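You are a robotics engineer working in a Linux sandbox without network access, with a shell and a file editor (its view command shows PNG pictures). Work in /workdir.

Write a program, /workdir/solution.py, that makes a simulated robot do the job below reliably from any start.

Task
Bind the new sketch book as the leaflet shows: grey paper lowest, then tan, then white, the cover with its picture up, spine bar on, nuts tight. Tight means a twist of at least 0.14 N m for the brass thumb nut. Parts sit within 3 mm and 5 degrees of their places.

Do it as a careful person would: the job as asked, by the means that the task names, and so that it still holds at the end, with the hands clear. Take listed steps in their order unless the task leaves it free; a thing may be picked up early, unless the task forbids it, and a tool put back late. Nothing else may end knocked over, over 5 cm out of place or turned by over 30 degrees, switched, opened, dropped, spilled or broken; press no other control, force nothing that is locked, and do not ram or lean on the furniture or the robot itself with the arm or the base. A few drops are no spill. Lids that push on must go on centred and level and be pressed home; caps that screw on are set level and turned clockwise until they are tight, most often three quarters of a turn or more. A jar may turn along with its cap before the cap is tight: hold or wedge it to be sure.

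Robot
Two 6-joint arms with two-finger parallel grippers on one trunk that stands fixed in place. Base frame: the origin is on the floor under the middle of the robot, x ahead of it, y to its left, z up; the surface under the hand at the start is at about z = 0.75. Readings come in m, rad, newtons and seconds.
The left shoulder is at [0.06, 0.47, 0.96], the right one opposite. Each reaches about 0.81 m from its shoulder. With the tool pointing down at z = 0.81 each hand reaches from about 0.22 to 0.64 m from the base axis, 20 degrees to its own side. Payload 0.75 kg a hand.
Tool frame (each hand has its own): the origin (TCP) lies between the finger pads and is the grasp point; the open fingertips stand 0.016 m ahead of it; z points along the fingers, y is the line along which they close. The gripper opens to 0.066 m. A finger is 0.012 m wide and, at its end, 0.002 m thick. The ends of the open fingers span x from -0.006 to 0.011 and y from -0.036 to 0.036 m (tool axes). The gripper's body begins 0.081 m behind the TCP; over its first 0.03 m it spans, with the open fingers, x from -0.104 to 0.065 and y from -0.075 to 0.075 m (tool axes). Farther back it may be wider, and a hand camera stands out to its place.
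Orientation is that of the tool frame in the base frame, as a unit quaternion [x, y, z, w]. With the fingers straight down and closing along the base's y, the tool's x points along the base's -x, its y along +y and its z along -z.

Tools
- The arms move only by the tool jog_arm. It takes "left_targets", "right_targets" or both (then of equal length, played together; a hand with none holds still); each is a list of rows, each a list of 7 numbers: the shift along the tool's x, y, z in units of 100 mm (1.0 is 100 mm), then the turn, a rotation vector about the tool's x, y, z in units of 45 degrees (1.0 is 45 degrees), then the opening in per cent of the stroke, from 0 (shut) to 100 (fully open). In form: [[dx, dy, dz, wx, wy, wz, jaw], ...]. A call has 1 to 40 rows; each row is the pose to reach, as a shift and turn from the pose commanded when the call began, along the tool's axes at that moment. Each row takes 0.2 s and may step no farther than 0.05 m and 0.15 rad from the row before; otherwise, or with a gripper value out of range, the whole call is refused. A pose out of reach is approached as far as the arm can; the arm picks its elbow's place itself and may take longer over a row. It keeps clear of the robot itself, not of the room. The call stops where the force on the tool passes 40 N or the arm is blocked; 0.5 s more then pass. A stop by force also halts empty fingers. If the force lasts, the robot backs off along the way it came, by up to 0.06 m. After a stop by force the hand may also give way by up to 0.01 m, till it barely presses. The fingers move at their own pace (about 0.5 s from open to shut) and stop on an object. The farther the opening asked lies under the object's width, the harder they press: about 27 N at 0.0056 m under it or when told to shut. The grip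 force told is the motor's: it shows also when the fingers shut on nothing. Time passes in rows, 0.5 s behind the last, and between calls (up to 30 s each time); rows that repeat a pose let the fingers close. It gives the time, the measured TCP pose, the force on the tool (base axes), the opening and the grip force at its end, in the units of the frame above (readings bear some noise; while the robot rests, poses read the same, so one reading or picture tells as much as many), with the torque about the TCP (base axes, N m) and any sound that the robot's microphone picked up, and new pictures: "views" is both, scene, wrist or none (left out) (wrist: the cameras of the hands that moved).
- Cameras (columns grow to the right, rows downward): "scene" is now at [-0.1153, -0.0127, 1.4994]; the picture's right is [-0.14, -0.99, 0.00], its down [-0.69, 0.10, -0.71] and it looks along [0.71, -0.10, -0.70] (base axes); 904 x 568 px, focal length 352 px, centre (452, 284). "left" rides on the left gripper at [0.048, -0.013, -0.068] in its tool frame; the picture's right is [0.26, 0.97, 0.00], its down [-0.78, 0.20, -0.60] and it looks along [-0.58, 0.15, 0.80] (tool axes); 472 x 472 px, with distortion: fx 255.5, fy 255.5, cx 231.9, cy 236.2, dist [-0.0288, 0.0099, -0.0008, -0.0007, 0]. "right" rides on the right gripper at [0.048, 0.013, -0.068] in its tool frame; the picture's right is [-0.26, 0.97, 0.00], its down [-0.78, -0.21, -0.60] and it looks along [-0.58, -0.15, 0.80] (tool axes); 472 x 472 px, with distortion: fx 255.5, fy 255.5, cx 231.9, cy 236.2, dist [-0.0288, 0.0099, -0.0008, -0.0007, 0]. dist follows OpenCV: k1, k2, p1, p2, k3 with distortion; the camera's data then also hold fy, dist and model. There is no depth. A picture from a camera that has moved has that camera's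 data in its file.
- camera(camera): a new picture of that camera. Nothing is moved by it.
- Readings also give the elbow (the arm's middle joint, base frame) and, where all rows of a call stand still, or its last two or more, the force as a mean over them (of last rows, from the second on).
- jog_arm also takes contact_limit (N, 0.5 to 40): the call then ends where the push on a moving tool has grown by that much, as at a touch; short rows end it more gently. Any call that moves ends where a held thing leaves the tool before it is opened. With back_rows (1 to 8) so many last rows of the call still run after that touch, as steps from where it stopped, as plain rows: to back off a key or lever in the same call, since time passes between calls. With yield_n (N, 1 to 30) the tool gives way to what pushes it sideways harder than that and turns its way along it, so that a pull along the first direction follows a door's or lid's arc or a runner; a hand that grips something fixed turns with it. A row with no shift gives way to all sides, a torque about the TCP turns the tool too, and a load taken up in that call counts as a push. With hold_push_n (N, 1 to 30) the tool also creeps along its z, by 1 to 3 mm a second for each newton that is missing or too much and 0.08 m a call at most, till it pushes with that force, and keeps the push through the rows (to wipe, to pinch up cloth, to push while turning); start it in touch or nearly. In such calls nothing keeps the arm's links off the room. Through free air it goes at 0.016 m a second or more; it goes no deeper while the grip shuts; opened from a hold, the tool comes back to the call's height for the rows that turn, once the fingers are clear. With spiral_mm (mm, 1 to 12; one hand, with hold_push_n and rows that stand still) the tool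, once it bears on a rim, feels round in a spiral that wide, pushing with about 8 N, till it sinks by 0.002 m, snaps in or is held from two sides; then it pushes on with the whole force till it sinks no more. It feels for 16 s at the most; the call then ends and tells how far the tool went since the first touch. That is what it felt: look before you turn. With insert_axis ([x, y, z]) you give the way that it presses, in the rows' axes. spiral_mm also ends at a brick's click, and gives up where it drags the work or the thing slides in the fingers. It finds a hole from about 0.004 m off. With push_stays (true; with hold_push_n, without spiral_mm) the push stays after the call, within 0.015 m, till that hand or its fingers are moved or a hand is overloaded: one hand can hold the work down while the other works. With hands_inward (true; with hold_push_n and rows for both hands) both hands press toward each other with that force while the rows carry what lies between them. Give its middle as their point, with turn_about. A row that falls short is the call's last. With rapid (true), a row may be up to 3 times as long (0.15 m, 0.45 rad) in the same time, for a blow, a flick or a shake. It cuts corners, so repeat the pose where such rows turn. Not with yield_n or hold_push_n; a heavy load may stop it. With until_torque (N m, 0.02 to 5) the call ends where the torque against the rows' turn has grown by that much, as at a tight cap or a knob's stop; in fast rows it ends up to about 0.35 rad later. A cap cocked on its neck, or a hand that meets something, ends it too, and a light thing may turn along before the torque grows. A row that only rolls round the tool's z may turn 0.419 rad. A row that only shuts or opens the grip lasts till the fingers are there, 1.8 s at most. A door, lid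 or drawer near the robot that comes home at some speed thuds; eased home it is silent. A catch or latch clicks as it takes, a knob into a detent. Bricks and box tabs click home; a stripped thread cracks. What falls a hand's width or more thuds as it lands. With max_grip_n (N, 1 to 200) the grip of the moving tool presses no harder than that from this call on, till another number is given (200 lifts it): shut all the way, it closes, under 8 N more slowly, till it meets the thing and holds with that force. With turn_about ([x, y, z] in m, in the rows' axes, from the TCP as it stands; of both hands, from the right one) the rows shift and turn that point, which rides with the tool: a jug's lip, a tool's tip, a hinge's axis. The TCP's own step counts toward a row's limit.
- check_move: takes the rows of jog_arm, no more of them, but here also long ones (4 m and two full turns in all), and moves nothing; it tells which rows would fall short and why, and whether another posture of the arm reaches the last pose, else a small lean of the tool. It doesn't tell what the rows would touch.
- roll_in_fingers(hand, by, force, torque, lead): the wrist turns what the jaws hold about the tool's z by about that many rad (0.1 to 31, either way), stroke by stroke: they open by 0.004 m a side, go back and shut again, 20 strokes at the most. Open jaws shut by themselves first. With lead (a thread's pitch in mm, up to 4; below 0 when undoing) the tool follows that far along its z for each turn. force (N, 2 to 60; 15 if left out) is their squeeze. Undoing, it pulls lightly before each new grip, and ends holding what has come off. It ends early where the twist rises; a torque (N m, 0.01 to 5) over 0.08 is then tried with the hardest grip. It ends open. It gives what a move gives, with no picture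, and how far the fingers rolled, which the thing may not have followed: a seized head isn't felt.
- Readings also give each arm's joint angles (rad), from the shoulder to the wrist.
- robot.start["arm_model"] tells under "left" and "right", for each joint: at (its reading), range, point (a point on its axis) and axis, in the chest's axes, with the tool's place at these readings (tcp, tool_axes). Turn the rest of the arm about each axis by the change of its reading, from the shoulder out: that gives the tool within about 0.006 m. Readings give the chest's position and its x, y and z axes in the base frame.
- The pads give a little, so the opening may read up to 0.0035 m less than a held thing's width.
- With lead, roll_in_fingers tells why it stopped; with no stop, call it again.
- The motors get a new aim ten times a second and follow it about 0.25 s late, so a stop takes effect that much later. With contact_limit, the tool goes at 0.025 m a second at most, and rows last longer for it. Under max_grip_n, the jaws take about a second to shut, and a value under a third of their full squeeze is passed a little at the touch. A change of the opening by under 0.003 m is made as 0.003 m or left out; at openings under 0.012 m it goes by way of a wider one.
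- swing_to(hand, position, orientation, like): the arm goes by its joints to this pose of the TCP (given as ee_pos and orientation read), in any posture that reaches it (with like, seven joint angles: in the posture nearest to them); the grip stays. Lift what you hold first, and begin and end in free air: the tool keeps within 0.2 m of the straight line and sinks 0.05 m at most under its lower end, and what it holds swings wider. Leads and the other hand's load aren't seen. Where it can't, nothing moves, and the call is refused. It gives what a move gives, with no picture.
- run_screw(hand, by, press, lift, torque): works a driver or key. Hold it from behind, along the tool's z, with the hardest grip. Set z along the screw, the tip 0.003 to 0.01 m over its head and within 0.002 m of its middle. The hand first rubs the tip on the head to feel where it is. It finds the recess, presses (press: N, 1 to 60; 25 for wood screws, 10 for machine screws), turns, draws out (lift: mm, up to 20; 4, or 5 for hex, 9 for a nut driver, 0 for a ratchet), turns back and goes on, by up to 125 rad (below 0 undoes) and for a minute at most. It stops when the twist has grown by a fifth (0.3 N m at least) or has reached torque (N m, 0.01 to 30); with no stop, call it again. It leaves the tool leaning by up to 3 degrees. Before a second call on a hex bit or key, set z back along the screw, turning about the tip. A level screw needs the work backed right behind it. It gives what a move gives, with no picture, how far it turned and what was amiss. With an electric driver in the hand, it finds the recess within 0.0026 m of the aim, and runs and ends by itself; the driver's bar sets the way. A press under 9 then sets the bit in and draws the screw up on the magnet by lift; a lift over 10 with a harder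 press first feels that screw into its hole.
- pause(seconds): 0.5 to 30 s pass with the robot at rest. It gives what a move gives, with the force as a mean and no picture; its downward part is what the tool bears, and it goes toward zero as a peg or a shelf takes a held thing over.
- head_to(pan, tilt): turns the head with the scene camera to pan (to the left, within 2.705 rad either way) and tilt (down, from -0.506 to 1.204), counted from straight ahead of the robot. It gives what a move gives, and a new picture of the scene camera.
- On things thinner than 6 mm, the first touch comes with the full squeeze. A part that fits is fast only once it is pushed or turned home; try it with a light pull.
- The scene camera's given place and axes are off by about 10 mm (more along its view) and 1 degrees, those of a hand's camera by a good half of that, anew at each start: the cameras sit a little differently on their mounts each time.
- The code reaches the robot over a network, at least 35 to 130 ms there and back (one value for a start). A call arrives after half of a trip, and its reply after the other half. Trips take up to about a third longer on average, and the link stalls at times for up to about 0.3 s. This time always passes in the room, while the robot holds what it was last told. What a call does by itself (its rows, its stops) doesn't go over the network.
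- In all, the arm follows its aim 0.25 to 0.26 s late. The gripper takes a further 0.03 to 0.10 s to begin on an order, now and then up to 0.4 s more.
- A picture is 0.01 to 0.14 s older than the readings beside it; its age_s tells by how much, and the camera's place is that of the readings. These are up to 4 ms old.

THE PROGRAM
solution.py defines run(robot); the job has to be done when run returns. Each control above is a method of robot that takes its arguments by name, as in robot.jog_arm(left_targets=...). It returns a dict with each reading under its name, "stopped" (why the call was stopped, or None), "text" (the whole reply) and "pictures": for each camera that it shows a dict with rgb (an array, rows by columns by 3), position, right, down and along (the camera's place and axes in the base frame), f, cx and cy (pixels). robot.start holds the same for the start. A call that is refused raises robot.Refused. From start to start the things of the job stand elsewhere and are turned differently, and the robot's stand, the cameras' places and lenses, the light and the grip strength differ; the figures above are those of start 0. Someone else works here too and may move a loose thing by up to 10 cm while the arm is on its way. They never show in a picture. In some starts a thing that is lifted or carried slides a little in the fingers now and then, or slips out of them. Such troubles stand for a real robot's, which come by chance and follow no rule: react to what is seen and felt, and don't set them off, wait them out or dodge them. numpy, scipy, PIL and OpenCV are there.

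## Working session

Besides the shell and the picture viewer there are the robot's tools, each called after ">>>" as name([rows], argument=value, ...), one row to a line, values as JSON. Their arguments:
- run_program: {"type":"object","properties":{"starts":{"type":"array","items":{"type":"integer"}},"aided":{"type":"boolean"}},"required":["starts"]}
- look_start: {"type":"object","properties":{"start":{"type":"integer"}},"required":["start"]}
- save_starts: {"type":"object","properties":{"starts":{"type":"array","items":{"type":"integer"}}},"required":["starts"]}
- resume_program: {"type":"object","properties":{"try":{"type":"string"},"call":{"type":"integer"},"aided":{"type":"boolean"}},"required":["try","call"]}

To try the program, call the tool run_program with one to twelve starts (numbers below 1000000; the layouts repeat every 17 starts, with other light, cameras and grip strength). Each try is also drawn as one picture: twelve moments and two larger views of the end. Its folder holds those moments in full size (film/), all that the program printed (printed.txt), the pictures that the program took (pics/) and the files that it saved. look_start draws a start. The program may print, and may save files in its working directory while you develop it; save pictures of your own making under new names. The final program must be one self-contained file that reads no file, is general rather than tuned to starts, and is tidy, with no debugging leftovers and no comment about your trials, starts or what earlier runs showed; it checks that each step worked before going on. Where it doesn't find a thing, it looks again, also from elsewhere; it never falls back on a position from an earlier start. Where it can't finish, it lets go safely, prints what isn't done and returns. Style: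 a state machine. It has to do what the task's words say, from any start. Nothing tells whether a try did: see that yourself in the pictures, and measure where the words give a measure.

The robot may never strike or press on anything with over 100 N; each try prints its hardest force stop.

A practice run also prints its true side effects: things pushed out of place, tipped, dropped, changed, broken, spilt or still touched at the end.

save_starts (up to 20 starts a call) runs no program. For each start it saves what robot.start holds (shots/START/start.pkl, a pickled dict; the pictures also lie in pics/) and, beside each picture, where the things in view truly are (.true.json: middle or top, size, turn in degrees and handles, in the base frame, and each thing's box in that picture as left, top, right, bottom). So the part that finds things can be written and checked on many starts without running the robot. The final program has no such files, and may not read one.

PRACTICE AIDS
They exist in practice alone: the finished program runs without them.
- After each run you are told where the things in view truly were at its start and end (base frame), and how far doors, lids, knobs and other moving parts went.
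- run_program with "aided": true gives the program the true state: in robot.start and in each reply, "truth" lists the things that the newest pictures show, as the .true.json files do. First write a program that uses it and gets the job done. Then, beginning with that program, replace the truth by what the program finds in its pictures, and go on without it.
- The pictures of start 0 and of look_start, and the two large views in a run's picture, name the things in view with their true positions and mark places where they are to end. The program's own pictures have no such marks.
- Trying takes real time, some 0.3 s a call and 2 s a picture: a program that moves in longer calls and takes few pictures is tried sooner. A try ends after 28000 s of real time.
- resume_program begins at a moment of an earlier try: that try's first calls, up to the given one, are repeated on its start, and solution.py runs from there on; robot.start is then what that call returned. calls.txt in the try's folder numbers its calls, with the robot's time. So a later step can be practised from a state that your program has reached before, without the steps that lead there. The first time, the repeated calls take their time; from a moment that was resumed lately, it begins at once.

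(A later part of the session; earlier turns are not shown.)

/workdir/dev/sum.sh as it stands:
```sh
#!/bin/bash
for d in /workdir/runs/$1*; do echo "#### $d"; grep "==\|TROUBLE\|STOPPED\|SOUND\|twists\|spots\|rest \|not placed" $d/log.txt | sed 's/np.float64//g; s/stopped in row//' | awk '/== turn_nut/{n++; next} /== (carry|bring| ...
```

>>> run_program(starts=[18,20,22,24,25,27], aided=true)

```text
start 18: the program ran to its end; ended at 806 s after 615 calls; force stops 0; side effects: none; picture: runs/042_start18/film.png
truly, at the start (base frame, m): back cover with posts middle [0.425, -0.045, 0.804], turned -90.0 degrees; grey paper block middle [0.415, -0.295, 0.86], turned 161.0 degrees; tan paper block middle [0.415, -0.385, 0.86], turned 140.0 degrees; white paper block middle [0.415, -0.25, 0.86], turned 147.0 degrees; front cover with daisies middle [0.415, -0.338, 0.863], turned 90.0 degrees; spine bar middle [0.415, 0.13, 0.776], turned -90.0 degrees; brass thumb nut middle [0.387, 0.229, 0.769], turned -152.0 degrees; brass thumb nut middle [0.283, 0.224, 0.769], turned 30.0 degrees; brass thumb nut middle [0.513, 0.096, 0.769], turned -126.0 degrees; binding drawing board middle [0.515, -0.08, 0.773], turned -90.0 degrees; leaflet middle [0.672, -0.08, 0.895], turned -90.0 degrees
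truly, at the end (base frame, m): back cover with posts middle [0.425, -0.043, 0.804], turned -90.0 degrees; grey paper block middle [0.425, -0.041, 0.792], turned -91.0 degrees; tan paper block middle [0.426, -0.04, 0.797], turned -89.0 degrees; white paper block middle [0.425, -0.04, 0.802], turned -91.0 degrees; front cover with daisies middle [0.425, -0.042, 0.806], turned -91.0 degrees; spine bar middle [0.426, 0.039, 0.811], turned -90.0 degrees; brass thumb nut middle [0.425, 0.038, 0.821], turned -164.0 degrees; brass thumb nut middle [0.472, 0.038, 0.821], turned 15.0 degrees; brass thumb nut middle [0.378, 0.039, 0.821], turned -137.0 degrees; binding drawing board middle [0.514, -0.078, 0.773], turned -90.0 degrees; daisy card set middle [0.54, -0.757, 0.759], turned -93.0 degrees; red paint tin middle [0.64, -0.757, 0.76], turned -87.0 degrees
The sketch book is bound.

start 20: the program ran to its end; ended at 772 s after 539 calls; force stops 0; side effects: none; picture: runs/042_start20/film.png
truly, at the start (base frame, m): back cover with posts middle [0.475, 0.055, 0.804], turned -90.0 degrees; grey paper block middle [0.465, -0.195, 0.86], turned 164.0 degrees; tan paper block middle [0.465, -0.285, 0.86], turned 144.0 degrees; white paper block middle [0.465, -0.15, 0.86], turned 151.0 degrees; front cover with daisies middle [0.465, -0.238, 0.863], turned 90.0 degrees; spine bar middle [0.465, 0.23, 0.776], turned -90.0 degrees; brass thumb nut middle [0.35, 0.334, 0.769], turned -21.0 degrees; brass thumb nut middle [0.342, 0.218, 0.769], turned -161.0 degrees; brass thumb nut middle [0.311, 0.311, 0.769], turned -99.0 degrees; daisy card set middle [0.59, -0.657, 0.759], turned -93.0 degrees; red paint tin middle [0.69, -0.657, 0.76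], turned -87.0 degrees
truly, at the end (base frame, m): back cover with posts middle [0.474, 0.057, 0.804], turned -90.0 degrees; grey paper block middle [0.472, 0.059, 0.792], turned -90.0 degrees; tan paper block middle [0.473, 0.059, 0.797], turned -90.0 degrees; white paper block middle [0.472, 0.059, 0.802], turned -91.0 degrees; front cover with daisies middle [0.473, 0.057, 0.806], turned -90.0 degrees; spine bar middle [0.473, 0.138, 0.811], turned -90.0 degrees; brass thumb nut middle [0.474, 0.138, 0.821], turned -41.0 degrees; brass thumb nut middle [0.427, 0.138, 0.821], turned -165.0 degrees; brass thumb nut middle [0.521, 0.138, 0.821], turned -108.0 degrees; daisy card set middle [0.59, -0.657, 0.759], turned -93.0 degrees; red paint tin middle [0.69, -0.657, 0.76], turned -87.0 degrees; binding drawing board middle [0.564, 0.022, 0.773], turned -90.0 degrees
The sketch book is bound.

start 22: the program ran to its end; ended at 878 s after 612 calls; force stops 0; side effects: none; picture: runs/042_start22/film.png
truly, at the start (base frame, m): back cover with posts middle [0.475, 0.055, 0.804], turned -90.0 degrees; grey paper block middle [0.465, -0.195, 0.86], turned 166.0 degrees; tan paper block middle [0.465, -0.285, 0.86], turned 138.0 degrees; white paper block middle [0.465, -0.15, 0.86], turned 147.0 degrees; front cover with daisies middle [0.465, -0.238, 0.863], turned 90.0 degrees; spine bar middle [0.465, 0.23, 0.776], turned -90.0 degrees; brass thumb nut middle [0.463, 0.436, 0.756], turned -9.0 degrees; brass thumb nut middle [0.321, 0.406, 0.756], turned -98.0 degrees; brass thumb nut middle [0.635, 0.312, 0.769], turned 170.0 degrees; binding drawing board middle [0.565, 0.02, 0.773], turned -90.0 degrees
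truly, at the end (base frame, m): back cover with posts middle [0.474, 0.058, 0.804], turned -90.0 degrees; grey paper block middle [0.474, 0.059, 0.792], turned -90.0 degrees; tan paper block middle [0.474, 0.059, 0.797], turned -90.0 degrees; white paper block middle [0.474, 0.06, 0.802], turned -90.0 degrees; front cover with daisies middle [0.473, 0.058, 0.806], turned -91.0 degrees; spine bar middle [0.474, 0.138, 0.811], turned -90.0 degrees; brass thumb nut middle [0.474, 0.139, 0.821], turned -111.0 degrees; brass thumb nut middle [0.521, 0.138, 0.821], turned -106.0 degrees; brass thumb nut middle [0.427, 0.139, 0.821], turned 113.0 degrees; daisy card set middle [0.59, -0.657, 0.759], turned -93.0 degrees; red paint tin middle [0.69, -0.657, 0.76], turned -87.0 degrees; binding drawing board middle [0.565, 0.022, 0.773], turned -90.0 degrees
wipe_plate: the grey paper had to be wiped into its place
wipe_plate: the grey paper had to be wiped into its place
wipe_plate: the grey paper had to be wiped into its place
carry_nut: the left arm was stopped: stopped in row 5 (left hand): the held thing left the tool; the commanded pose is now the measured one
The sketch book is bound.

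start 24: the program ran to its end; ended at 861 s after 577 calls; force stops 0; side effects: none; picture: runs/042_start24/film.png
truly, at the start (base frame, m): back cover with posts middle [0.475, 0.055, 0.804], turned -90.0 degrees; grey paper block middle [0.465, -0.195, 0.86], turned 164.0 degrees; tan paper block middle [0.465, -0.285, 0.86], turned 144.0 degrees; white paper block middle [0.465, -0.15, 0.86], turned 151.0 degrees; front cover with daisies middle [0.465, -0.238, 0.863], turned 90.0 degrees; spine bar middle [0.465, 0.23, 0.776], turned -90.0 degrees; brass thumb nut middle [0.334, 0.353, 0.769], turned -82.0 degrees; brass thumb nut middle [0.355, 0.175, 0.769], turned -92.0 degrees; brass thumb nut middle [0.34, 0.287, 0.769], turned 83.0 degrees; daisy card set middle [0.59, -0.657, 0.759], turned -93.0 degrees; red paint tin middle [0.69, -0.657, 0.76], turned -87.0 degrees; binding drawing board middle [0.565, 0.02, 0.773], turned -90.0 degrees
truly, at the end (base frame, m): back cover with posts middle [0.474, 0.057, 0.804], turned -90.0 degrees; grey paper block middle [0.473, 0.059, 0.792], turned -91.0 degrees; tan paper block middle [0.472, 0.059, 0.797], turned -91.0 degrees; white paper block middle [0.473, 0.059, 0.802], turned -91.0 degrees; front cover with daisies middle [0.472, 0.058, 0.806], turned -91.0 degrees; spine bar middle [0.474, 0.138, 0.811], turned -91.0 degrees; brass thumb nut middle [0.475, 0.138, 0.821], turned -49.0 degrees; brass thumb nut middle [0.522, 0.138, 0.821], turned -32.0 degrees; brass thumb nut middle [0.428, 0.138, 0.821], turned 106.0 degrees; daisy card set middle [0.59, -0.657, 0.759], turned -93.0 degrees; red paint tin middle [0.69, -0.657, 0.76], turned -87.0 degrees; binding drawing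 board middle [0.565, 0.022, 0.773], turned -90.0 degrees
wipe_plate: the grey paper had to be wiped into its place
study_nut: a nut isn't where it was seen
The sketch book is bound.

start 25: the program ran to its end; ended at 1258 s after 880 calls; force stops 0; side effects: none; picture: runs/042_start25/film.png
truly, at the start (base frame, m): back cover with posts middle [0.475, 0.005, 0.804], turned -90.0 degrees; grey paper block middle [0.465, -0.245, 0.86], turned 162.0 degrees; tan paper block middle [0.465, -0.335, 0.86], turned 140.0 degrees; white paper block middle [0.465, -0.2, 0.86], turned 148.0 degrees; front cover with daisies middle [0.465, -0.288, 0.863], turned 90.0 degrees; spine bar middle [0.465, 0.18, 0.776], turned -90.0 degrees; brass thumb nut middle [0.416, 0.314, 0.769], turned 146.0 degrees; brass thumb nut middle [0.334, 0.082, 0.769], turned 30.0 degrees; brass thumb nut middle [0.581, 0.276, 0.769], turned 149.0 degrees; binding drawing board middle [0.565, -0.03, 0.773], turned -90.0 degrees; leaflet middle [0.722, -0.03, 0.895], turned -90.0 degrees
truly, at the end (base frame, m): back cover with posts middle [0.475, 0.007, 0.804], turned -91.0 degrees; grey paper block middle [0.475, 0.009, 0.792], turned -91.0 degrees; tan paper block middle [0.474, 0.01, 0.797], turned -91.0 degrees; white paper block middle [0.474, 0.01, 0.802], turned -91.0 degrees; front cover with daisies middle [0.475, 0.008, 0.806], turned -91.0 degrees; spine bar middle [0.476, 0.089, 0.811], turned -90.0 degrees; brass thumb nut middle [0.429, 0.089, 0.821], turned -149.0 degrees; brass thumb nut middle [0.523, 0.088, 0.821], turned -22.0 degrees; brass thumb nut middle [0.476, 0.088, 0.821], turned 83.0 degrees; daisy card set middle [0.59,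 -0.707, 0.759], turned -93.0 degrees; red paint tin middle [0.69, -0.707, 0.76], turned -87.0 degrees; binding drawing board middle [0.565, -0.028, 0.773], turned -90.0 degrees
carry_nut: the left arm was stopped: stopped in row 5 (left hand): the held thing left the tool; the commanded pose is now the measured one
carry_nut: the left arm was stopped: stopped in row 6 (left hand): the held thing left the tool; the commanded pose is now the measured one
take_nut: the nut isn't between the fingers
carry_nut: the left arm was stopped: stopped in row 5 (left hand): the held thing left the tool; the commanded pose is now the measured one
The sketch book is bound.

start 27: the program ran to its end; ended at 800 s after 572 calls; force stops 0; side effects: none; picture: runs/042_start27/film.png
truly, at the start (base frame, m): back cover with posts middle [0.425, 0.005, 0.804], turned -90.0 degrees; grey paper block middle [0.415, -0.245, 0.86], turned 161.0 degrees; tan paper block middle [0.415, -0.335, 0.86], turned 138.0 degrees; white paper block middle [0.415, -0.2, 0.86], turned 146.0 degrees; front cover with daisies middle [0.415, -0.288, 0.863], turned 90.0 degrees; spine bar middle [0.415, 0.18, 0.776], turned -90.0 degrees; brass thumb nut middle [0.331, 0.315, 0.769], turned -77.0 degrees; brass thumb nut middle [0.49, 0.364, 0.756], turned -13.0 degrees; brass thumb nut middle [0.557, 0.277, 0.769], turned 32.0 degrees; binding drawing board middle [0.515, -0.03, 0.773], turned -90.0 degrees; leaflet middle [0.672, -0.03, 0.895], turned -90.0 degrees
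truly, at the end (base frame, m): grey paper block middle [0.421, 0.011, 0.792], turned -91.0 degrees; tan paper block middle [0.421, 0.012, 0.797], turned -91.0 degrees; white paper block middle [0.422, 0.013, 0.802], turned -91.0 degrees; front cover with daisies middle [0.422, 0.009, 0.806], turned -90.0 degrees; spine bar middle [0.423, 0.091, 0.811], turned -90.0 degrees; brass thumb nut middle [0.376, 0.091, 0.821], turned -161.0 degrees; brass thumb nut middle [0.47, 0.091, 0.821], turned -102.0 degrees; brass thumb nut middle [0.423, 0.091, 0.821], turned -93.0 degrees; daisy card set middle [0.54, -0.707, 0.759], turned -93.0 degrees; red paint tin middle [0.64, -0.707, 0.76], turned -87.0 degrees; binding drawing board middle [0.513, -0.026, 0.773], turned -90.0 degrees
study_nut: a nut isn't where it was seen
The sketch book is bound.
```

```bash
cd /workdir; dev/sum.sh 042 | cut -c1-3500
```

```text
#### /workdir/runs/042_start18
[115] find_bar | [118] take_bar | [141] find_nuts | [143] spots [[-0.142, 0.27, 0.007], [-0.037, 0.275, 0.007], [0.089, 0.141, 0.007]] | [143] study_nut | [150] rest {0: (0.82), 40: (0.56), 85: (0.42), 180: (0.18)} [-142.2  269.2    6.8] [-0.  0.  1.] tri [-142.5  269.1    9. ] | [150] take_nut | [162] seat_nut | [171] not placed | turn x8 | [238] tighten_nut | [272] twists [0.0, 0.07, 0.1, 0.13, 0.14, 0.16, 0.16, 0.2, 0.19, 0.22, 0.18, 0.25, 0.23, 0.23, 0.22, 0.22, 0.2, 0.21, 0.11 | [274] check_posts | [278] find_nuts | [281] spots [[-0.038, 0.275, 0.007], [0.089, 0.141, 0.007]] | [281] study_nut | [288] rest {0: (0.82), 40: (0.63), 85: (0.5), 180: (0.22)} [-38.3 274.7   6.5] [-0.  0.  1.] tri [-38.1 274.6   8.1] | [288] take_nut | [300] seat_nut | turn x8 | [368] tighten_nut | [387] twists [0.0, -0.01, 0.04, 0.09, 0.05, 0.14, 0.13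, 0.2, 0.21, 0.2, 0.24, 0.21, 0.24, 0.24, 0.29] | [389] check_posts | [393] find_nuts | [396] spots [[0.089, 0.141, 0.007]] | [396] study_nut | [403] rest {0: (0.82), 40: (0.63), 85: (0.42), 180: (0.17)} [ 88.  141.7   6.8] [ 0. -0.  1.] tri [ 87.8 141.1   8.9] | [403] take_nut | [407] not placed | [409] not placed | [414] not placed | [417] seat_nut | turn x8 | [480] tighten_nut | [513] twists [0.0, 0.01, 0.04, 0.05, 0.03, 0.01, 0.07, 0.15, 0.15, 0.17, 0.16, 0.21, 0.21, 0.24, 0.25, 0.25, 0.2, 0.23, 0. | [515] check_posts | turn x1 | [522] tighten_nut | [544] twists [0.0, 0.2, 0.26, 0.25, 0.21, 0.15, 0.24, 0.09, 0.12, 0.12, 0.13, 0.08, 0.1, 0.19, 0.22, 0.25, 0.25, 0.31] | [546] check_posts | turn x1 | [553] tighten_nut | [587] twists [0.0, 0.21, 0.17, 0.2, 0.2, 0.21, 0.18, 0.16, 0.14, 0.15, 0.14, 0.13, 0.12, 0.09, 0.18, 0.22, 0.24, 0.22, 0.1 | [589] check_posts | turn x1 | [596] tighten_nut | [607] twists [0.0, 0.12, 0.08, 0.11, 0.13, 0.24, 0.27] | [609] check_posts | [613] finish | 
#### /workdir/runs/042_start20
[113] find_bar | [116] take_bar | [141] find_nuts | [143] spots [[-0.164, 0.257, 0.005], [-0.133, 0.163, 0.007], [-0.125, 0.28, 0.007]] | [143] study_nut | [150] rest {0: (0.93), 40: (0.63), 85: (0.48), 180: (0.27)} [-164.3  256.2    6.5] [0. 0. 1.] tri [-163.5  256.3    9.5] | [150] take_nut | [162] seat_nut | turn x8 | [227] tighten_nut | [250] twists [0.0, 0.06, 0.1, 0.09, 0.14, 0.13, 0.15, 0.2, 0.2, 0.23, 0.21, 0.2, 0.22, 0.21, 0.25, 0.27] | [252] check_posts | [256] find_nuts | [259] spots [[-0.133, 0.163, 0.007], [-0.125, 0.28, 0.007]] | [259] study_nut | [266] rest {0: (0.9), 40: (0.7), 85: (0.52), 180: (0.34)} [-125.8  279.6    6.1] [-0.  0.  1.] tri [-125.8  279.5    8.5] | [266] take_nut | [278] seat_nut | turn x8 | [341] tighten_nut | [353] twists [0.0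, 0.11, 0.08, 0.12, 0.18, 0.2, 0.18, 0.27] | [355] check_posts | [359] find_nuts | [362] spots [[-0.133, 0.163, 0.007]] | [362] study_nut | [369] rest {0: (0.92), 40: (0.67), 85: (0.47), 180: (0.33)} [-133.4  163.3    6.6] [0. 0. 1.] tri [-133.1  163.1    8.5] | [369] take_nut | [385] seat_nut | turn x8 | [450] tighten_nut | [468] twists [0.0, 0.02, 0.0, 0.04, 0.02, 0.03, 0.01, 0.05, 0.05, 0.23, 0.19, 0.14, 0.23, 0.26] | [470] check_posts | turn x1 | [477] tighten_nut | [488] twists [0.0, 0.18, 0.21, 0.21, 0.19, 0.19, 0.27] | [490] check_posts | turn x1 | [497] tighten_nut | [512] twists [0.0, 0.13, 0.09, 0.09, 0.06, 0.17, 0.22, 0.2, 0.2, 0.18, 0.26] | [514] check_posts | turn x1 | [521] tighten_nut | [531] twists [0.0, 0.09, 0.18, 0.25, 0.25, 0.26] | [533] check_posts | [537] finish | 
#### /workdir/runs/042_start22
[45] wipe_plate | [51] TROUBLE the grey paper had to be wiped into its place | [56] wipe_plate | [62] TROUBLE the grey paper had to be wiped into its place | [67] wipe_plate | [73] TROUBLE the grey paper had to be wiped into its place | [155] find_bar | [158] take_bar | [183] find_nuts | [191] spots [[-0.155, 0.352, -0.005], [0.161, 0.257, 0.007], [-0.013, 0.382, -0.005]] | [191] study_nut | [198] not placed | [198] rest {0: (0.93), 40: (0.74), 85: (0.53), 180: (0.42)} [-153.8  350.6   -6.1] [-0.  0.  1.] tri [-153.5  350.5   -4.4] | [198] take_nut | [202] not placed | [204] not placed | [212] not placed | [215] seat_nut | turn x8 | [282] tighten_nut | [301] twists [0.0, 0.05, 0.07, 0.12, 0.08, 0.12, 0.15, 0.16, 0.15, 0.17, 0.19, 0.2, 0.24, 0.22, 0.27] | [303] check_posts | [307] find_nuts | [316] spots [[0.161, 0.257, 0.007], [-0.013, 0.382, -0.005]] | [316] study_nut | [319] not placed | [323] rest {0: (0.8), 40: (0.68), 85: (0.53), 180: (0.27)} [159.5 257.8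   6.1] [-0.  0.  1.] tri [159.8 257.4   7.8] | [323] take_nut | [335] STOPPED jog_arm  5 (left hand): the held thing left the tool; the commanded pose is now the measured one | [335] TROUBLE the left arm was stopped:  5 (left hand): the held thing left the tool; the commanded pose is now the measured  | [337] check_posts | [341] find_nuts | [346] spots [[0.162, 0.255, 0.007], [-0.013, 0.382, -0.005]] | [346] study_nut | [353] rest {0: (0.88), 40: (0.65), 85: (0.51), 180: (0.4)} [-12.6 380.8  -5.8] [0. 0. 1.] tri [-12.3 381.4  -3.7] | [353] take_nut | [359] not placed | [362] not placed | [365] seat_nut | turn x8 | [430] tighten_nut | [445] twists [0.0, 0.03, 0.05, 0.09, 0.09, 0.08, 0.1, 0.13, 0.13, 0.21, 0.27] | [447] check_posts | [451] find_nuts | [454] spots [[0.163, 0.254, 0.007]] | [454] study_nut | [461] rest {0: (0.82), 40: (0.6), 85: (0.51), 180: (0.22)} [161.6 254.9   5.9] [-0.  0.  1.] tri [161.4 254.1   8.1] | [461] take_nut | [473] seat_nut | turn x8 | [537] tighten_nut | [552] twists [0.0, 0.05, 0.05, 0.02, 0.02, 0.12, 0.18, 0.11, 0.14, 0.23, 0.25] | [554] check_posts | turn x1 | [561] tighten_nut | [569] twists [0.0, 0.08, 0.22, 0.27] | [571] check_posts | turn x1 | [578] tighten_nut | [587] twists [0.0, 0.13, 0.22, 0.22, 0.27] | [589] check_posts | turn x1 | [596] tighten_nut | [604] twists [0.0, 0.23, 0.23, 0.26] | [606] check_posts | [610] finish | 
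#### /workdir/runs/042_start24
[43] wipe_plate | [50] TROUBLE the grey paper had to be wiped into its place | [129] find_bar | [132] take_bar | [143] not placed | [146] not placed | [148] not placed | [163] find_nuts | [167] spots [[-0.141, 0.299, 0.007], [-0.135, 0.232, 0.007], [-0.12, 0.12, 0.007]] | [167] study_nut | [170] TROUBLE a nut isn't where it was seen | [172] check_posts | [175] find_nuts | [182] spots [[-0.141, 0.299, 0.007], [-0.12, 0.12, 0.007], [-0.04, 0.253, 0.007]] | [182] study_nut | [189] rest {0: (0.87), 40: (0.68), 85: (0.49), 180: (0.26)} [-120.1  120.1    6.4] [ 0. -0.  1.] tri [-120.4  119.9    8.3] | [189] take_nut | [202] seat_nut | [205] not placed | turn x8 | [269] tighten_nut | [286] twists [0.0, 0.06, 0.06, 0.06, 0.1, 0.07, 0.12, 0.09, 0.19, 0.2, 0.14, 0.16, 0.28] | [288] check_posts | [292] find_nuts | [299] spots [[-0.141, 0.299, 0.007], [-0.04, 0.253, 0.007]] | [299] study_nut | [306] rest {0: (0.89), 40: (0.64), 85: (0.48), 180: (0.31)} [-141.3  298.5    6.4] [-0.  0.  1.] tri [-141.2  298.2    8.5] | [306] take_nut | [318] seat_nut | turn x8 | [386] tighten_nut | [399] twists [0.0, 0.04, 0.07, 0.14, 0.14, 0.17, 0.17, 0.11, 0.26] | [401] check_posts | [405] find_nuts | [412] not placed | [412] spots [[-0.04, 0.253, 0.007]] | [412] study_nut | [419] rest {0: (0.89), 40: (0.69), 85: (0.49), 180: (0.31)} [-40.3 252.6   6.3] [-0. -0.  1.] tri [-40.3 252.3   8.7] | [419] take_nut | [431] seat_nut | turn x8 | [495] tighten_nut | [513] twists [0.0, -0.01, 0.06, 0.06, 0.09, 0.11, 0.07, 0.11, 0.17, 0.2, 0.23, 0.2, 0.24, 0.27] | [515] check_posts | turn x1 | [522] tighten_nut | [534] twists [0.0, 0.11, 0.11, 0.14, 0.14, 0.23, 0.24, 0.28] | [536] check_posts | turn x1 | [543] tighten_nut | [549] twists [0.0, 0.26] | [551] check_posts | turn x1 | [558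] tighten_nut | [569] twists [0.0, 0.19, 0.22, 0.24, 0.25, 0.26] | [571] check_posts | [575] finish | 
#### /workdir/runs/042_start25
[122] find_bar | [125] take_bar | [150] find_nuts | [152] spots [[-0.141, 0.076, 0.007], [-0.057, 0.312, 0.003], [0.107, 0.271, 0.007]] | [152] study_nut | [159] rest {0: (0.56), 40: (0.62), 85: (0.52), 180: (0.39)} [-59.  308.8   8.8] [-0.33  0.55  0.77] tri [-59.2 308.7  10.4] | [159] take_nut | [168] right_nut | [180] study_nut | [188] rest {0: (0.86), 40: (0.64), 85: (0.51), 180: (0.27)} [-97.2 245.4   6.4] [ 0. -0.  1.] tri [-97.  245.3   8.6] | [188] take_nut | [198] STOPPED jog_arm  5 (left hand): the held thing left the tool; the commanded pose is now the measured one | [198] TROUBLE the left arm was stopped:  5 (left hand): the held thing left the tool; the commanded pose is now the measured  | [200] check_posts | [203] find_nuts | [208] spots [[-0.141, 0.076, 0.007], [-0.074, 0.266, 0.007], [0.107, 0.271, 0.007]] | [208] study_nut | [215] rest {0: (0.89), 40: (0.71), 85: (0.52), 180: (0.35)} [-141.9   76.6    6.2] [ 0. -0.  1.] tri [-141.4   76.7    7.7] | [215] take_nut | [228] seat_nut | [239] not placed | turn x8 | [312] tighten_nut | [331] twists [0.0, 0.04, 0.04, 0.12, 0.16, 0.15, 0.16, 0.18, 0.2, 0.18, 0.15, 0.28] | [333] check_posts | [337] find_nuts | [342] spots [[-0.074, 0.266, 0.007], [0.108, 0.271, 0.007]] | [342] study_nut | [349] rest {0: (0.81), 40: (0.68), 85: (0.48), 180: (0.22)} [106.  271.7   6.4] [-0.  0.  1.] tri [106.7 271.7   7.3] | [349] take_nut | [359] STOPPED jog_arm  6 (left hand): the held thing left the tool; the commanded pose is now the measured one | [359] TROUBLE the left arm was stopped:  6 (left hand): the held thing left the tool; the commanded pose is now the measured  | [361] check_posts | [365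] find_nuts | [372] spots [[-0.074, 0.266, 0.007], [0.126, 0.241, 0.007]] | [372] study_nut | [379] rest {0: (0.84), 40: (0.64), 85: (0.5), 180: (1.14)} [-73.3 265.8   6.8] [ 0. -0. -1.] tri [-73.7 266.2   6.7] | [379] take_nut | [392] TROUBLE the nut isn't between the fingers | [394] check_posts | [398] find_nuts | [407] spots [[-0.074, 0.266, 0.007], [0.126, 0.241, 0.007]] | [407] study_nut | [414] rest {0: (0.9), 40: (0.67), 85: (0.51), 180: (1.23)} [128.  241.1   7. ] [ 0.  0. -1.] tri [127.8 241.2   6.7] | [414] take_nut | [425] right_nut | [435] study_nut | [443] rest {0: (0.42), 40: (0.51), 85: (0.67), 180: (0.06)} [-81.2 168.5  10.1] [ 0.75 -0.66  0.09] tri [-80.1 167.6  10.8] | [443] take_nut | [449] not placed | [452] not placed | [452] right_nut | [464] study_nut | [472] rest {0: (0.86), 40: (0.69), 85: (0.51), 180: (0.27)} [-83.1 172.9   6.4] [-0. -0.  1.] tri [-83.1 172.9   8.5] | [472] take_nut | [484] seat_nut | turn x8 | [549] tighten_nut | [562] twists [0.0, 0.1, 0.11, 0.15, 0.16, 0.19, 0.23, 0.24, 0.26] | [564] check_posts | [568] find_nuts | [577] spots [[-0.074, 0.266, 0.007]] | [577] study_nut | [584] rest {0: (0.89), 40: (0.68), 85: (0.54), 180: (1.27)} [-73.3 265.7   6.9] [ 0. -0. -1.] tri [-73.6 266.1   7.1] | [584] take_nut | [595] right_nut | [603] study_nut | [611] rest {0: (0.46), 40: (0.52), 85: (0.62), 180: (0.1)} [-92.3 239.4  10.3] [ 0.82 -0.56  0.09] tri [-91.4 238.8  11.2] | [611] take_nut | [620] right_nut | [629] study_nut | [637] rest {0: (0.84), 40: (0.68), 85: (0.5), 180: (0.31)} [-93.7 242.1   6.4] [-0. -0.  1.] tri [-93.5 242.    8.9] | [637] take_nut | [647] STOPPED jog_arm  5 (left hand): the held thing left the tool; the commanded pose is now the measured one | [647] TROUBLE the left arm was stopped:  5 (left hand): the held thing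 left the tool; the comman
#### /workdir/runs/042_start27
[134] find_bar | [137] take_bar | [162] find_nuts | [164] spots [[-0.092, 0.313, 0.002], [0.064, 0.359, -0.005], [0.133, 0.272, 0.007]] | [164] study_nut | [167] TROUBLE a nut isn't where it was seen | [169] check_posts | [173] find_nuts | [178] spots [[-0.142, 0.291, 0.007], [0.065, 0.359, -0.005], [0.134, 0.272, 0.007]] | [178] study_nut | [185] rest {0: (0.9), 40: (0.71), 85: (0.49), 180: (0.36)} [ 63.7 359.1  -6.1] [ 0. -0.  1.] tri [ 64.3 359.1  -4.7] | [185] take_nut | [197] seat_nut | turn x8 | [264] tighten_nut | [281] twists [0.0, 0.11, 0.11, 0.13, 0.2, 0.19, 0.15, 0.19, 0.25, 0.21, 0.24, 0.25, 0.31] | [283] check_posts | [287] find_nuts | [292] spots [[-0.142, 0.291, 0.007], [0.133, 0.272, 0.007]] | [292] study_nut | [299] rest {0: (0.83), 40: (0.67), 85: (0.48), 180: (0.23)} [131.9 272.4   6.2] [ 0. -0.  1.] tri [132.1 272.2   8.4] | [299] take_nut | [311] seat_nut | turn x8 | [375] tighten_nut | [398] twists [0.0, 0.03, 0.05, 0.07, 0.05, 0.03, 0.02, 0.05, 0.05, 0.11, 0.13, 0.19, 0.19, 0.2, 0.22, 0.22, 0.22, 0.22, 0. | [400] check_posts | [404] find_nuts | [409] spots [[-0.142, 0.291, 0.007]] | [409] study_nut | [416] rest {0: (0.86), 40: (0.7), 85: (0.56), 180: (0.33)} [-143.6  290.5    5.9] [-0.  0.  1.] tri [-143.7  290.4    8.1] | [416] take_nut | [428] seat_nut | turn x8 | [491] tighten_nut | [510] twists [0.0, 0.03, 0.02, 0.0, 0.08, 0.02, 0.15, 0.13, 0.17, 0.19, 0.21, 0.24, 0.24, 0.28] | [512] check_posts | turn x1 | [519] tighten_nut | [526] twists [0.0, 0.25, 0.3] | [528] check_posts | turn x1 | [535] tighten_nut | [549] twists [0.0, 0.21, 0.22, 0.18, 0.14, 0.04, 0.08, 0.22, 0.25, 0.28] | [551] check_posts | turn x1 | [558] tighten_nut | [564] twists [0.0, 0.29] | [566] check_posts | [570] finish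 | 
```

```bash
cd /workdir && cat dev/turns.py | head -30; for s in 18 20 22; do python dev/turns.py 042_start$s | cut -c1-150 | grep -v "turned 5.40" ; done 2>&1 | head -80; grep -v "^    fit" runs/042_start22/log.txt | awk '/\[4[0-9] |\[5[0-9] |\[6[0-9] |\[7[0-9] /' | grep -v truth | cut -c1-150
```

```text
# turns.py RUN : per post, each stroke: hand's turn -> nut's true turn
import re,sys,glob,numpy as np
for d in sorted(glob.glob('/workdir/runs/%s*'%sys.argv[1])):
    print(d); yaw={}; out={}; tot={}; pend=None; post=None; back=None
    for l in open(d+'/log.txt'):
        if 'truth' in l:
            b=re.search(r'back(\[.*?\]) y(\S+)',l) or re.search(r'spin(\[.*?\]) y(\S+)',l)
            if b: back=(eval(b.group(1)),float(b.group(2)))
            if not back: continue
            now={}
            for c,y,t in re.findall(r'bras(\[.*?\]) y(\S+) t(\d+)',l):
                c=eval(c)
                if 0.815<c[2]<0.829 and int(t)<5: now[round((c[0]-back[0][0])/0.047)]=(float(y)-back[1],c[2])
            if pend and post in now and post in yaw:
                dy=(yaw[post]-now[post][0])%360; hand=pend[1]*57.3
                if dy>hand+25: dy-=360
                tot[post]=tot.get(post,0)+dy
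                out.setdefault(post,['lean %.0f:'%pend[3]]).append(('%.0f'%dy if pend[0]=='L' and abs(dy-hand)<15 else '%s%.0f>%.0f'%(pend[0],hand,dy))+('(%s)'%pend[2] if pend[0]=='H' else '')+(' =%.0f z%.0f |'%(tot[post],now[post][1]*1000-800) if pend[0]=='H' or dy<250 else ''))
                pend=None
            for k in now: yaw[k]=now[k][0]
        m=re.search(r'nut on post \[\s*(\S+)',l)
        if m: post=round(float(m.group(1))/47)
        m=re.search(r'shut tip .* lean (\S+) j6 (\S+) w (\S+) (\S+)',l)
        if m: shut=m
        m=re.search(r'turned (\S+) firm',l)
        if m: pend=['H' if float(shut.group(4))>19 else 'L',float(m.group(1)),'',float(shut.group(1))]
        m=re.search(r'twists (\[.*\])',l)
        if m and pend: pend[0]='H'; pend[2]='%.2f'%max(eval(m.group(1)))
    for k in out: print('  post',k,' '.join(out[k]))
/workdir/runs/042_start18
  post 1 lean 6: L309>294 312 319 311 318 311 247 =2112 z22 | H104>43(0.25) =2155 z21 | H64>10(0.31) =2165 z21 |
  post 0 lean 0: 307 307 314 310 312 310 258 H53>42(0.29) =2160 z21 | H100>8(0.24) =2168 z21 |
  post -1 lean 0: 309 308 301 309 311 312 258 H104>57(0.25) =2165 z21 | H27>1(0.27) =2166 z21 |
/workdir/runs/042_start20
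  post 1 lean 0: 305 300 311 313 315 312 255 H53>47(0.27) =2158 z21 | H18>7(0.27) =2165 z21 |
  post 0 lean 0: 309 317 312 315 314 317 248 =2132 z21 | H29>26(0.27) =2158 z21 | H39>8(0.26) =2166 z21 |
  post -1 lean 0: L309>290 308 317 312 315 315 245 =2102 z22 | H62>60(0.26) =2162 z21 | H19>5(0.26) =2167 z21 |
/workdir/runs/042_start22
  post 1 lean 0: H309>308() =308 z26 | 300 308 H309>311() =1227 z23 | H309>310() =1537 z23 | H309>309() =1846 z22 | 259 H56>55(0.27) =2160 z21 | H13>2
  post 0 lean 0: H309>308() =308 z26 | H309>301() =609 z25 | 309 312 311 310 258 H50>50(0.27) =2159 z21 | H14>5(0.27) =2164 z21 |
  post -1 lean 0: H309>301() =301 z26 | 309 316 310 H309>317() =1553 z23 | 314 249 =2116 z21 | H48>43(0.25) =2159 z21 | H10>9(0.26) =2168 z21 |
[41 59s] holes [[0.3, 0.5, -5.9], [0.3, 0.3, -6.2], [0.3, 0.2, -6.4]] aim -4.7 aside [0. 0. 0.] [-1.8, -4.8, 3.1]
[41 59s] == release_plate
[44 65s] == check_part
[45 65s] posts [-0.4 -0.2 -0.0 | 0.0 0.0 0.0] 0.8
[45 65s] seated [-0.8 -0.2 3.0 | 0.1 2.1 -1.2] 0.99
[45 65s] == wipe_plate
[51 72s] TROUBLE the grey paper had to be wiped into its place
[51 72s] == recover
[53 75s] == check_part
[56 78s] posts [-0.4 -0.2 -0.0 | 0.0 0.0 -0.0] 0.82
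[56 78s] seated [-1.2 0.8 4.5 | 0.9 0.3 -0.1] 0.89
[56 78s] == wipe_plate
[62 85s] TROUBLE the grey paper had to be wiped into its place
[62 85s] == recover
[64 87s] == check_part
[67 90s] posts [0.5 -0.7 -0.0 | 0.0 0.0 0.0] 0.81
[67 90s] seated [1.0 -2.1 2.6 | 0.9 -0.1 -0.1] 0.85
[67 90s] == wipe_plate
[73 103s] TROUBLE the grey paper had to be wiped into its place
[73 103s] == recover
[75 105s] == check_part
[78 113s] posts [0.6 -0.8 0.0 | 0.0 0.0 0.1] 0.81
[78 113s] seated [0.5 -1.0 0.8 | 0.1 0.1 -0.3] 1.0
[78 113s] == take_plate
```

```bash
cd /workdir && for s in 22 25; do grep -v "^    fit" runs/042_start$s/log.txt | sed 's/back.*spin[^b]*//' | grep -B7 -A7 "held thing left" | grep -v "TROUBLE\|recover\|book\|  post\|check_posts"| cut -c1-190 | head -60; done
```

```text
[329 457s]      truth bras[0.463, 0.436, 0.756] y-9.0 t0 bras[0.523, 0.137, 0.821] y-104.0 t0 bras[0.635, 0.312, 0.769] y170.0 t0
[329 457s] nut [-0.4 -0.1 0.3 | 0.0 -0.0 -0.0] 0.78
[333 462s] width 0.0189
[334 462s]      truth bras[0.463, 0.436, 0.756] y-9.0 t0 bras[0.523, 0.137, 0.821] y-104.0 t0 bras[0.636, 0.313, 0.769] y170.0 t0
[334 462s] nut [0.6 0.4 0.4 | 0.0 0.0 0.0] 0.86
[334 462s] in hand [-0.8 -0.4 -2.0 | -0.1 -0.3 -0.1] [ 4.1  0.4 16. ] pitch 6
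[334 462s] == carry_nut
[335 464s]    STOPPED jog_arm stopped in row 5 (left hand): the held thing left the tool; the commanded pose is now the measured one
[341 473s]      truth bras[0.463, 0.436, 0.756] y-9.0 t0 bras[0.523, 0.137, 0.821] y-104.0 t0 bras[0.636, 0.31, 0.769] y164.0 t0
[194 262s]      truth bras[0.379, 0.251, 0.769] y168.0 t0 bras[0.335, 0.083, 0.769] y30.0 t0 bras[0.582, 0.277, 0.769] y149.0 t0
[194 262s] nut [-0.3 0.1 0.4 | -0.0 0.0 -0.0] 0.77
[196 264s] width 0.0189
[197 264s]      truth bras[0.379, 0.251, 0.769] y167.0 t0 bras[0.335, 0.083, 0.769] y30.0 t0 bras[0.582, 0.277, 0.769] y149.0 t0
[197 264s] nut [-0.5 -0.5 0.2 | 0.0 0.0 -0.0] 0.81
[197 264s] in hand [-0.5 0.2 1.7 | -0.0 -0.1 0.0] [ 3.7 -0.2 12.3] pitch 4
[197 264s] == carry_nut
[198 267s]    STOPPED jog_arm stopped in row 5 (left hand): the held thing left the tool; the commanded pose is now the measured one
[203 274s]      truth bras[0.403, 0.272, 0.769] y116.0 t180 bras[0.335, 0.083, 0.769] y30.0 t0 bras[0.582, 0.277, 0.769] y149.0 t0
--
[355 478s]      truth bras[0.402, 0.272, 0.769] y116.0 t180 bras[0.522, 0.088, 0.821] y-13.0 t0 bras[0.582, 0.277, 0.769] y149.0 t0
[355 478s] nut [-0.3 0.2 0.2 | 0.0 0.0 -0.0] 0.74
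[357 481s] width 0.0192
[358 481s]      truth bras[0.402, 0.272, 0.769] y116.0 t180 bras[0.522, 0.088, 0.821] y-13.0 t0 bras[0.582, 0.277, 0.769] y149.0 t0
[358 481s] nut [0.3 -0.6 -0.2 | -0.0 0.0 0.0] 0.87
[358 481s] in hand [-0.1 1.1 0.9 | 0.1 -0.2 -0.1] [ 3.2 -1.1 13.1] pitch 0
[358 481s] == carry_nut
[359 483s]    STOPPED jog_arm stopped in row 6 (left hand): the held thing left the tool; the commanded pose is now the measured one
[365 493s]      truth bras[0.402, 0.272, 0.769] y116.0 t180 bras[0.522, 0.088, 0.821] y-13.0 t0 bras[0.603, 0.247, 0.769] y-68.0 t180
--
[643 920s]      truth bras[0.382, 0.249, 0.769] y-17.0 t0 bras[0.522, 0.089, 0.821] y-13.0 t0 bras[0.475, 0.089, 0.821] y91.0 t0
[643 920s] nut [-0.2 0.0 0.5 | 0.0 0.0 0.0] 0.76
[645 923s] width 0.0195
[646 923s]      truth bras[0.382, 0.249, 0.769] y-17.0 t0 bras[0.522, 0.089, 0.821] y-13.0 t0 bras[0.475, 0.089, 0.821] y91.0 t0
[646 923s] nut [-0.6 -0.1 0.0 | -0.0 -0.0 0.0] 0.86
[646 923s] in hand [0.1 0.5 1.8 | 0.0 -0.0 -0.2] [ 2.9 -0.4 12.2] pitch 0
[646 923s] == carry_nut
[647 925s]    STOPPED jog_arm stopped in row 5 (left hand): the held thing left the tool; the commanded pose is now the measured one
[652 932s]      truth bras[0.409, 0.261, 0.769] y-111.0 t180 bras[0.522, 0.089, 0.821] y-13.0 t0 bras[0.475, 0.089, 0.821] y91.0 t0
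```

```bash
cd /workdir && grep -v "^    fit" runs/042_start25/log.txt | sed 's/back.*spin[^b]*//' | awk '/\[37[9] |\[38[0-9] |\[39[0-2] /' | cut -c1-190; sed -n 380,393p runs/042_start25/calls.txt | tr '\n' ';'; echo; grep -v truth runs/042_start24/log.txt | awk '/\[140 /{p=1} /\[161 /{p=0} p' | cut -c1-170; grep -n "v[0-9]* " runs/042_start25/log.txt | awk -F: '$1>0' | grep -B0 "xxxx"; awk '/\[379 /{p=1} /\[393 /{p=0} p' runs/042_start25/log.txt | grep "^    fit" | head
```

```text
[379 518s]      truth bras[0.402, 0.272, 0.769] y116.0 t180 bras[0.522, 0.088, 0.821] y-13.0 t0 bras[0.603, 0.247, 0.769] y-68.0 t180
[379 518s] rest {0: np.float64(0.84), 40: np.float64(0.64), 85: np.float64(0.5), 180: np.float64(1.14)} [-73.3 265.8   6.8] [ 0. -0. -1.] tri [-73.7 266.2   6.7]
[379 518s] == take_nut
[383 527s]      truth bras[0.402, 0.272, 0.769] y116.0 t180 bras[0.522, 0.088, 0.821] y-14.0 t0 bras[0.603, 0.247, 0.769] y-68.0 t180
[383 527s] nut [0.3 0.7 -0.8 | 0.0 -0.0 -0.0] 0.59
[385 528s]      truth bras[0.402, 0.272, 0.769] y116.0 t180 bras[0.523, 0.087, 0.821] y-14.0 t0 bras[0.603, 0.247, 0.769] y-68.0 t180
[385 528s] nut [0.0 -0.2 -0.7 | 0.0 0.0 -0.0] 0.57
[392 536s] width 0.0
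[392 536s] TROUBLE the nut isn't between the fingers
[392 536s] == recover
380 521.9 s jog_arm;381 525.6 s jog_arm;382 527.0 s jog_arm;383 527.0 s camera;384 528.4 s jog_arm;385 528.4 s camera;386 529.8 s jog_arm;387 530.7 s jog_arm;388 531.6 s jog_arm;389 532.6 s jog_arm;390 533.5 s jog_arm;391 534.5 s jog_arm;392 535.8 s jog_arm;393 537.2 s jog_arm;
    fit 467 v111 l 12 solids share 0.96 n 144 cost 0.8 moved [-0.9 0.6 -0.7 | -0.1 -0.0 -0.1]
    fit 468 v110 l 2 solids share 0.78 n 141 cost 0.7 moved [0.3 1.6 -0.0 | 0.0 0.0 0.0]
    fit 469 v111 l 2 solids share 0.86 n 156 cost 1.4 moved [-1.7 -0.3 -0.6 | 0.0 0.0 -0.0]
    fit 470 v110 l 2 solids share 0.66 n 117 cost 2.0 moved [-0.3 0.3 -0.8 | -7.8 -0.0 9.3]
    fit 471 v111 l 2 solids share 0.33 n 49 cost 0.7 moved [1.1 0.0 1.1 | -1.2 0.0 1.4]
    fit 472 v110 l 2 solids share 0.69 n 122 cost 3.1 moved [-0.1 0.5 -0.9 | 9.4 -0.0 -11.2]
    fit 473 v111 l 2 solids share 0.34 n 49 cost 0.7 moved [1.1 -0.5 1.0 | 1.9 -0.0 -2.3]
    fit 474 v110 l 2 solids share 0.70 n 138 cost 3.9 moved [-0.4 -0.1 -0.3 | -12.7 0.0 15.1]
    fit 475 v111 l 2 solids share 0.28 n 44 cost 1.2 moved [-0.7 0.5 -0.6 | -6.2 -0.0 7.3]
    fit 476 v110 l 2 solids share 0.69 n 135 cost 0.3 moved [-0.4 -0.1 -0.3 | 3.0 0.0 -3.5]
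```

```bash
cd /workdir && wc -l src/*.py && ls dev && cat dev/mk.sh && ls runs | tail -20
```

```text
   93 src/a_geo.py
  290 src/c_vision.py
  124 src/d_model.py
  371 src/e_hand.py
  155 src/f_search.py
  116 src/g_bench.py
  701 src/h_job.py
 1850 total
arm.py
base.py
board.py
clear.py
crop.py
draw.py
e1.py
e10.py
e11.py
e2.py
e3.py
e4.py
e5.py
e6.py
e7.py
e8.py
e9.py
ed.py
embed.py
final.py
fing.pkl
fing.py
kin.py
lg.sh
lib.py
lint.py
mk.sh
mont.py
mv.py
n1.py
n10.py
n11.py
n12.py
n13.py
n14.py
n15.py
n16.py
n17.py
n18.py
n19.py
n2.py
n20.py
n3.py
n4.py
n5.py
n6.py
n7.py
n8.py
n9.py
pk.py
reg.py
res.sh
res1.pkl
res2.pkl
res3.pkl
show.py
st.py
strokes.py
sum.sh
t0.py
t1.py
t2.py
t3.py
t4.py
t5.py
t6.py
t7.py
t8.py
turns.py
vis0.py
w1.py
w2.py
w3.py
w4.py
x1.py
x2.py
x3.py
x4.py
x5.py
x6.py
yaw.py
z_debug.py
#!/bin/bash
cd /workdir; cat src/[a-y]_*.py "$@" > solution.py; python dev/lint.py; python -c "exec(open('solution.py').read())"
034_start2
034_start6
034_start9
035_start14
035_start16
035_start2
035_start9
036_start2
037_start9
038_start9
039_start9
040_start9
041_start14
042_start18
042_start20
042_start22
042_start24
042_start25
042_start27
reg
```

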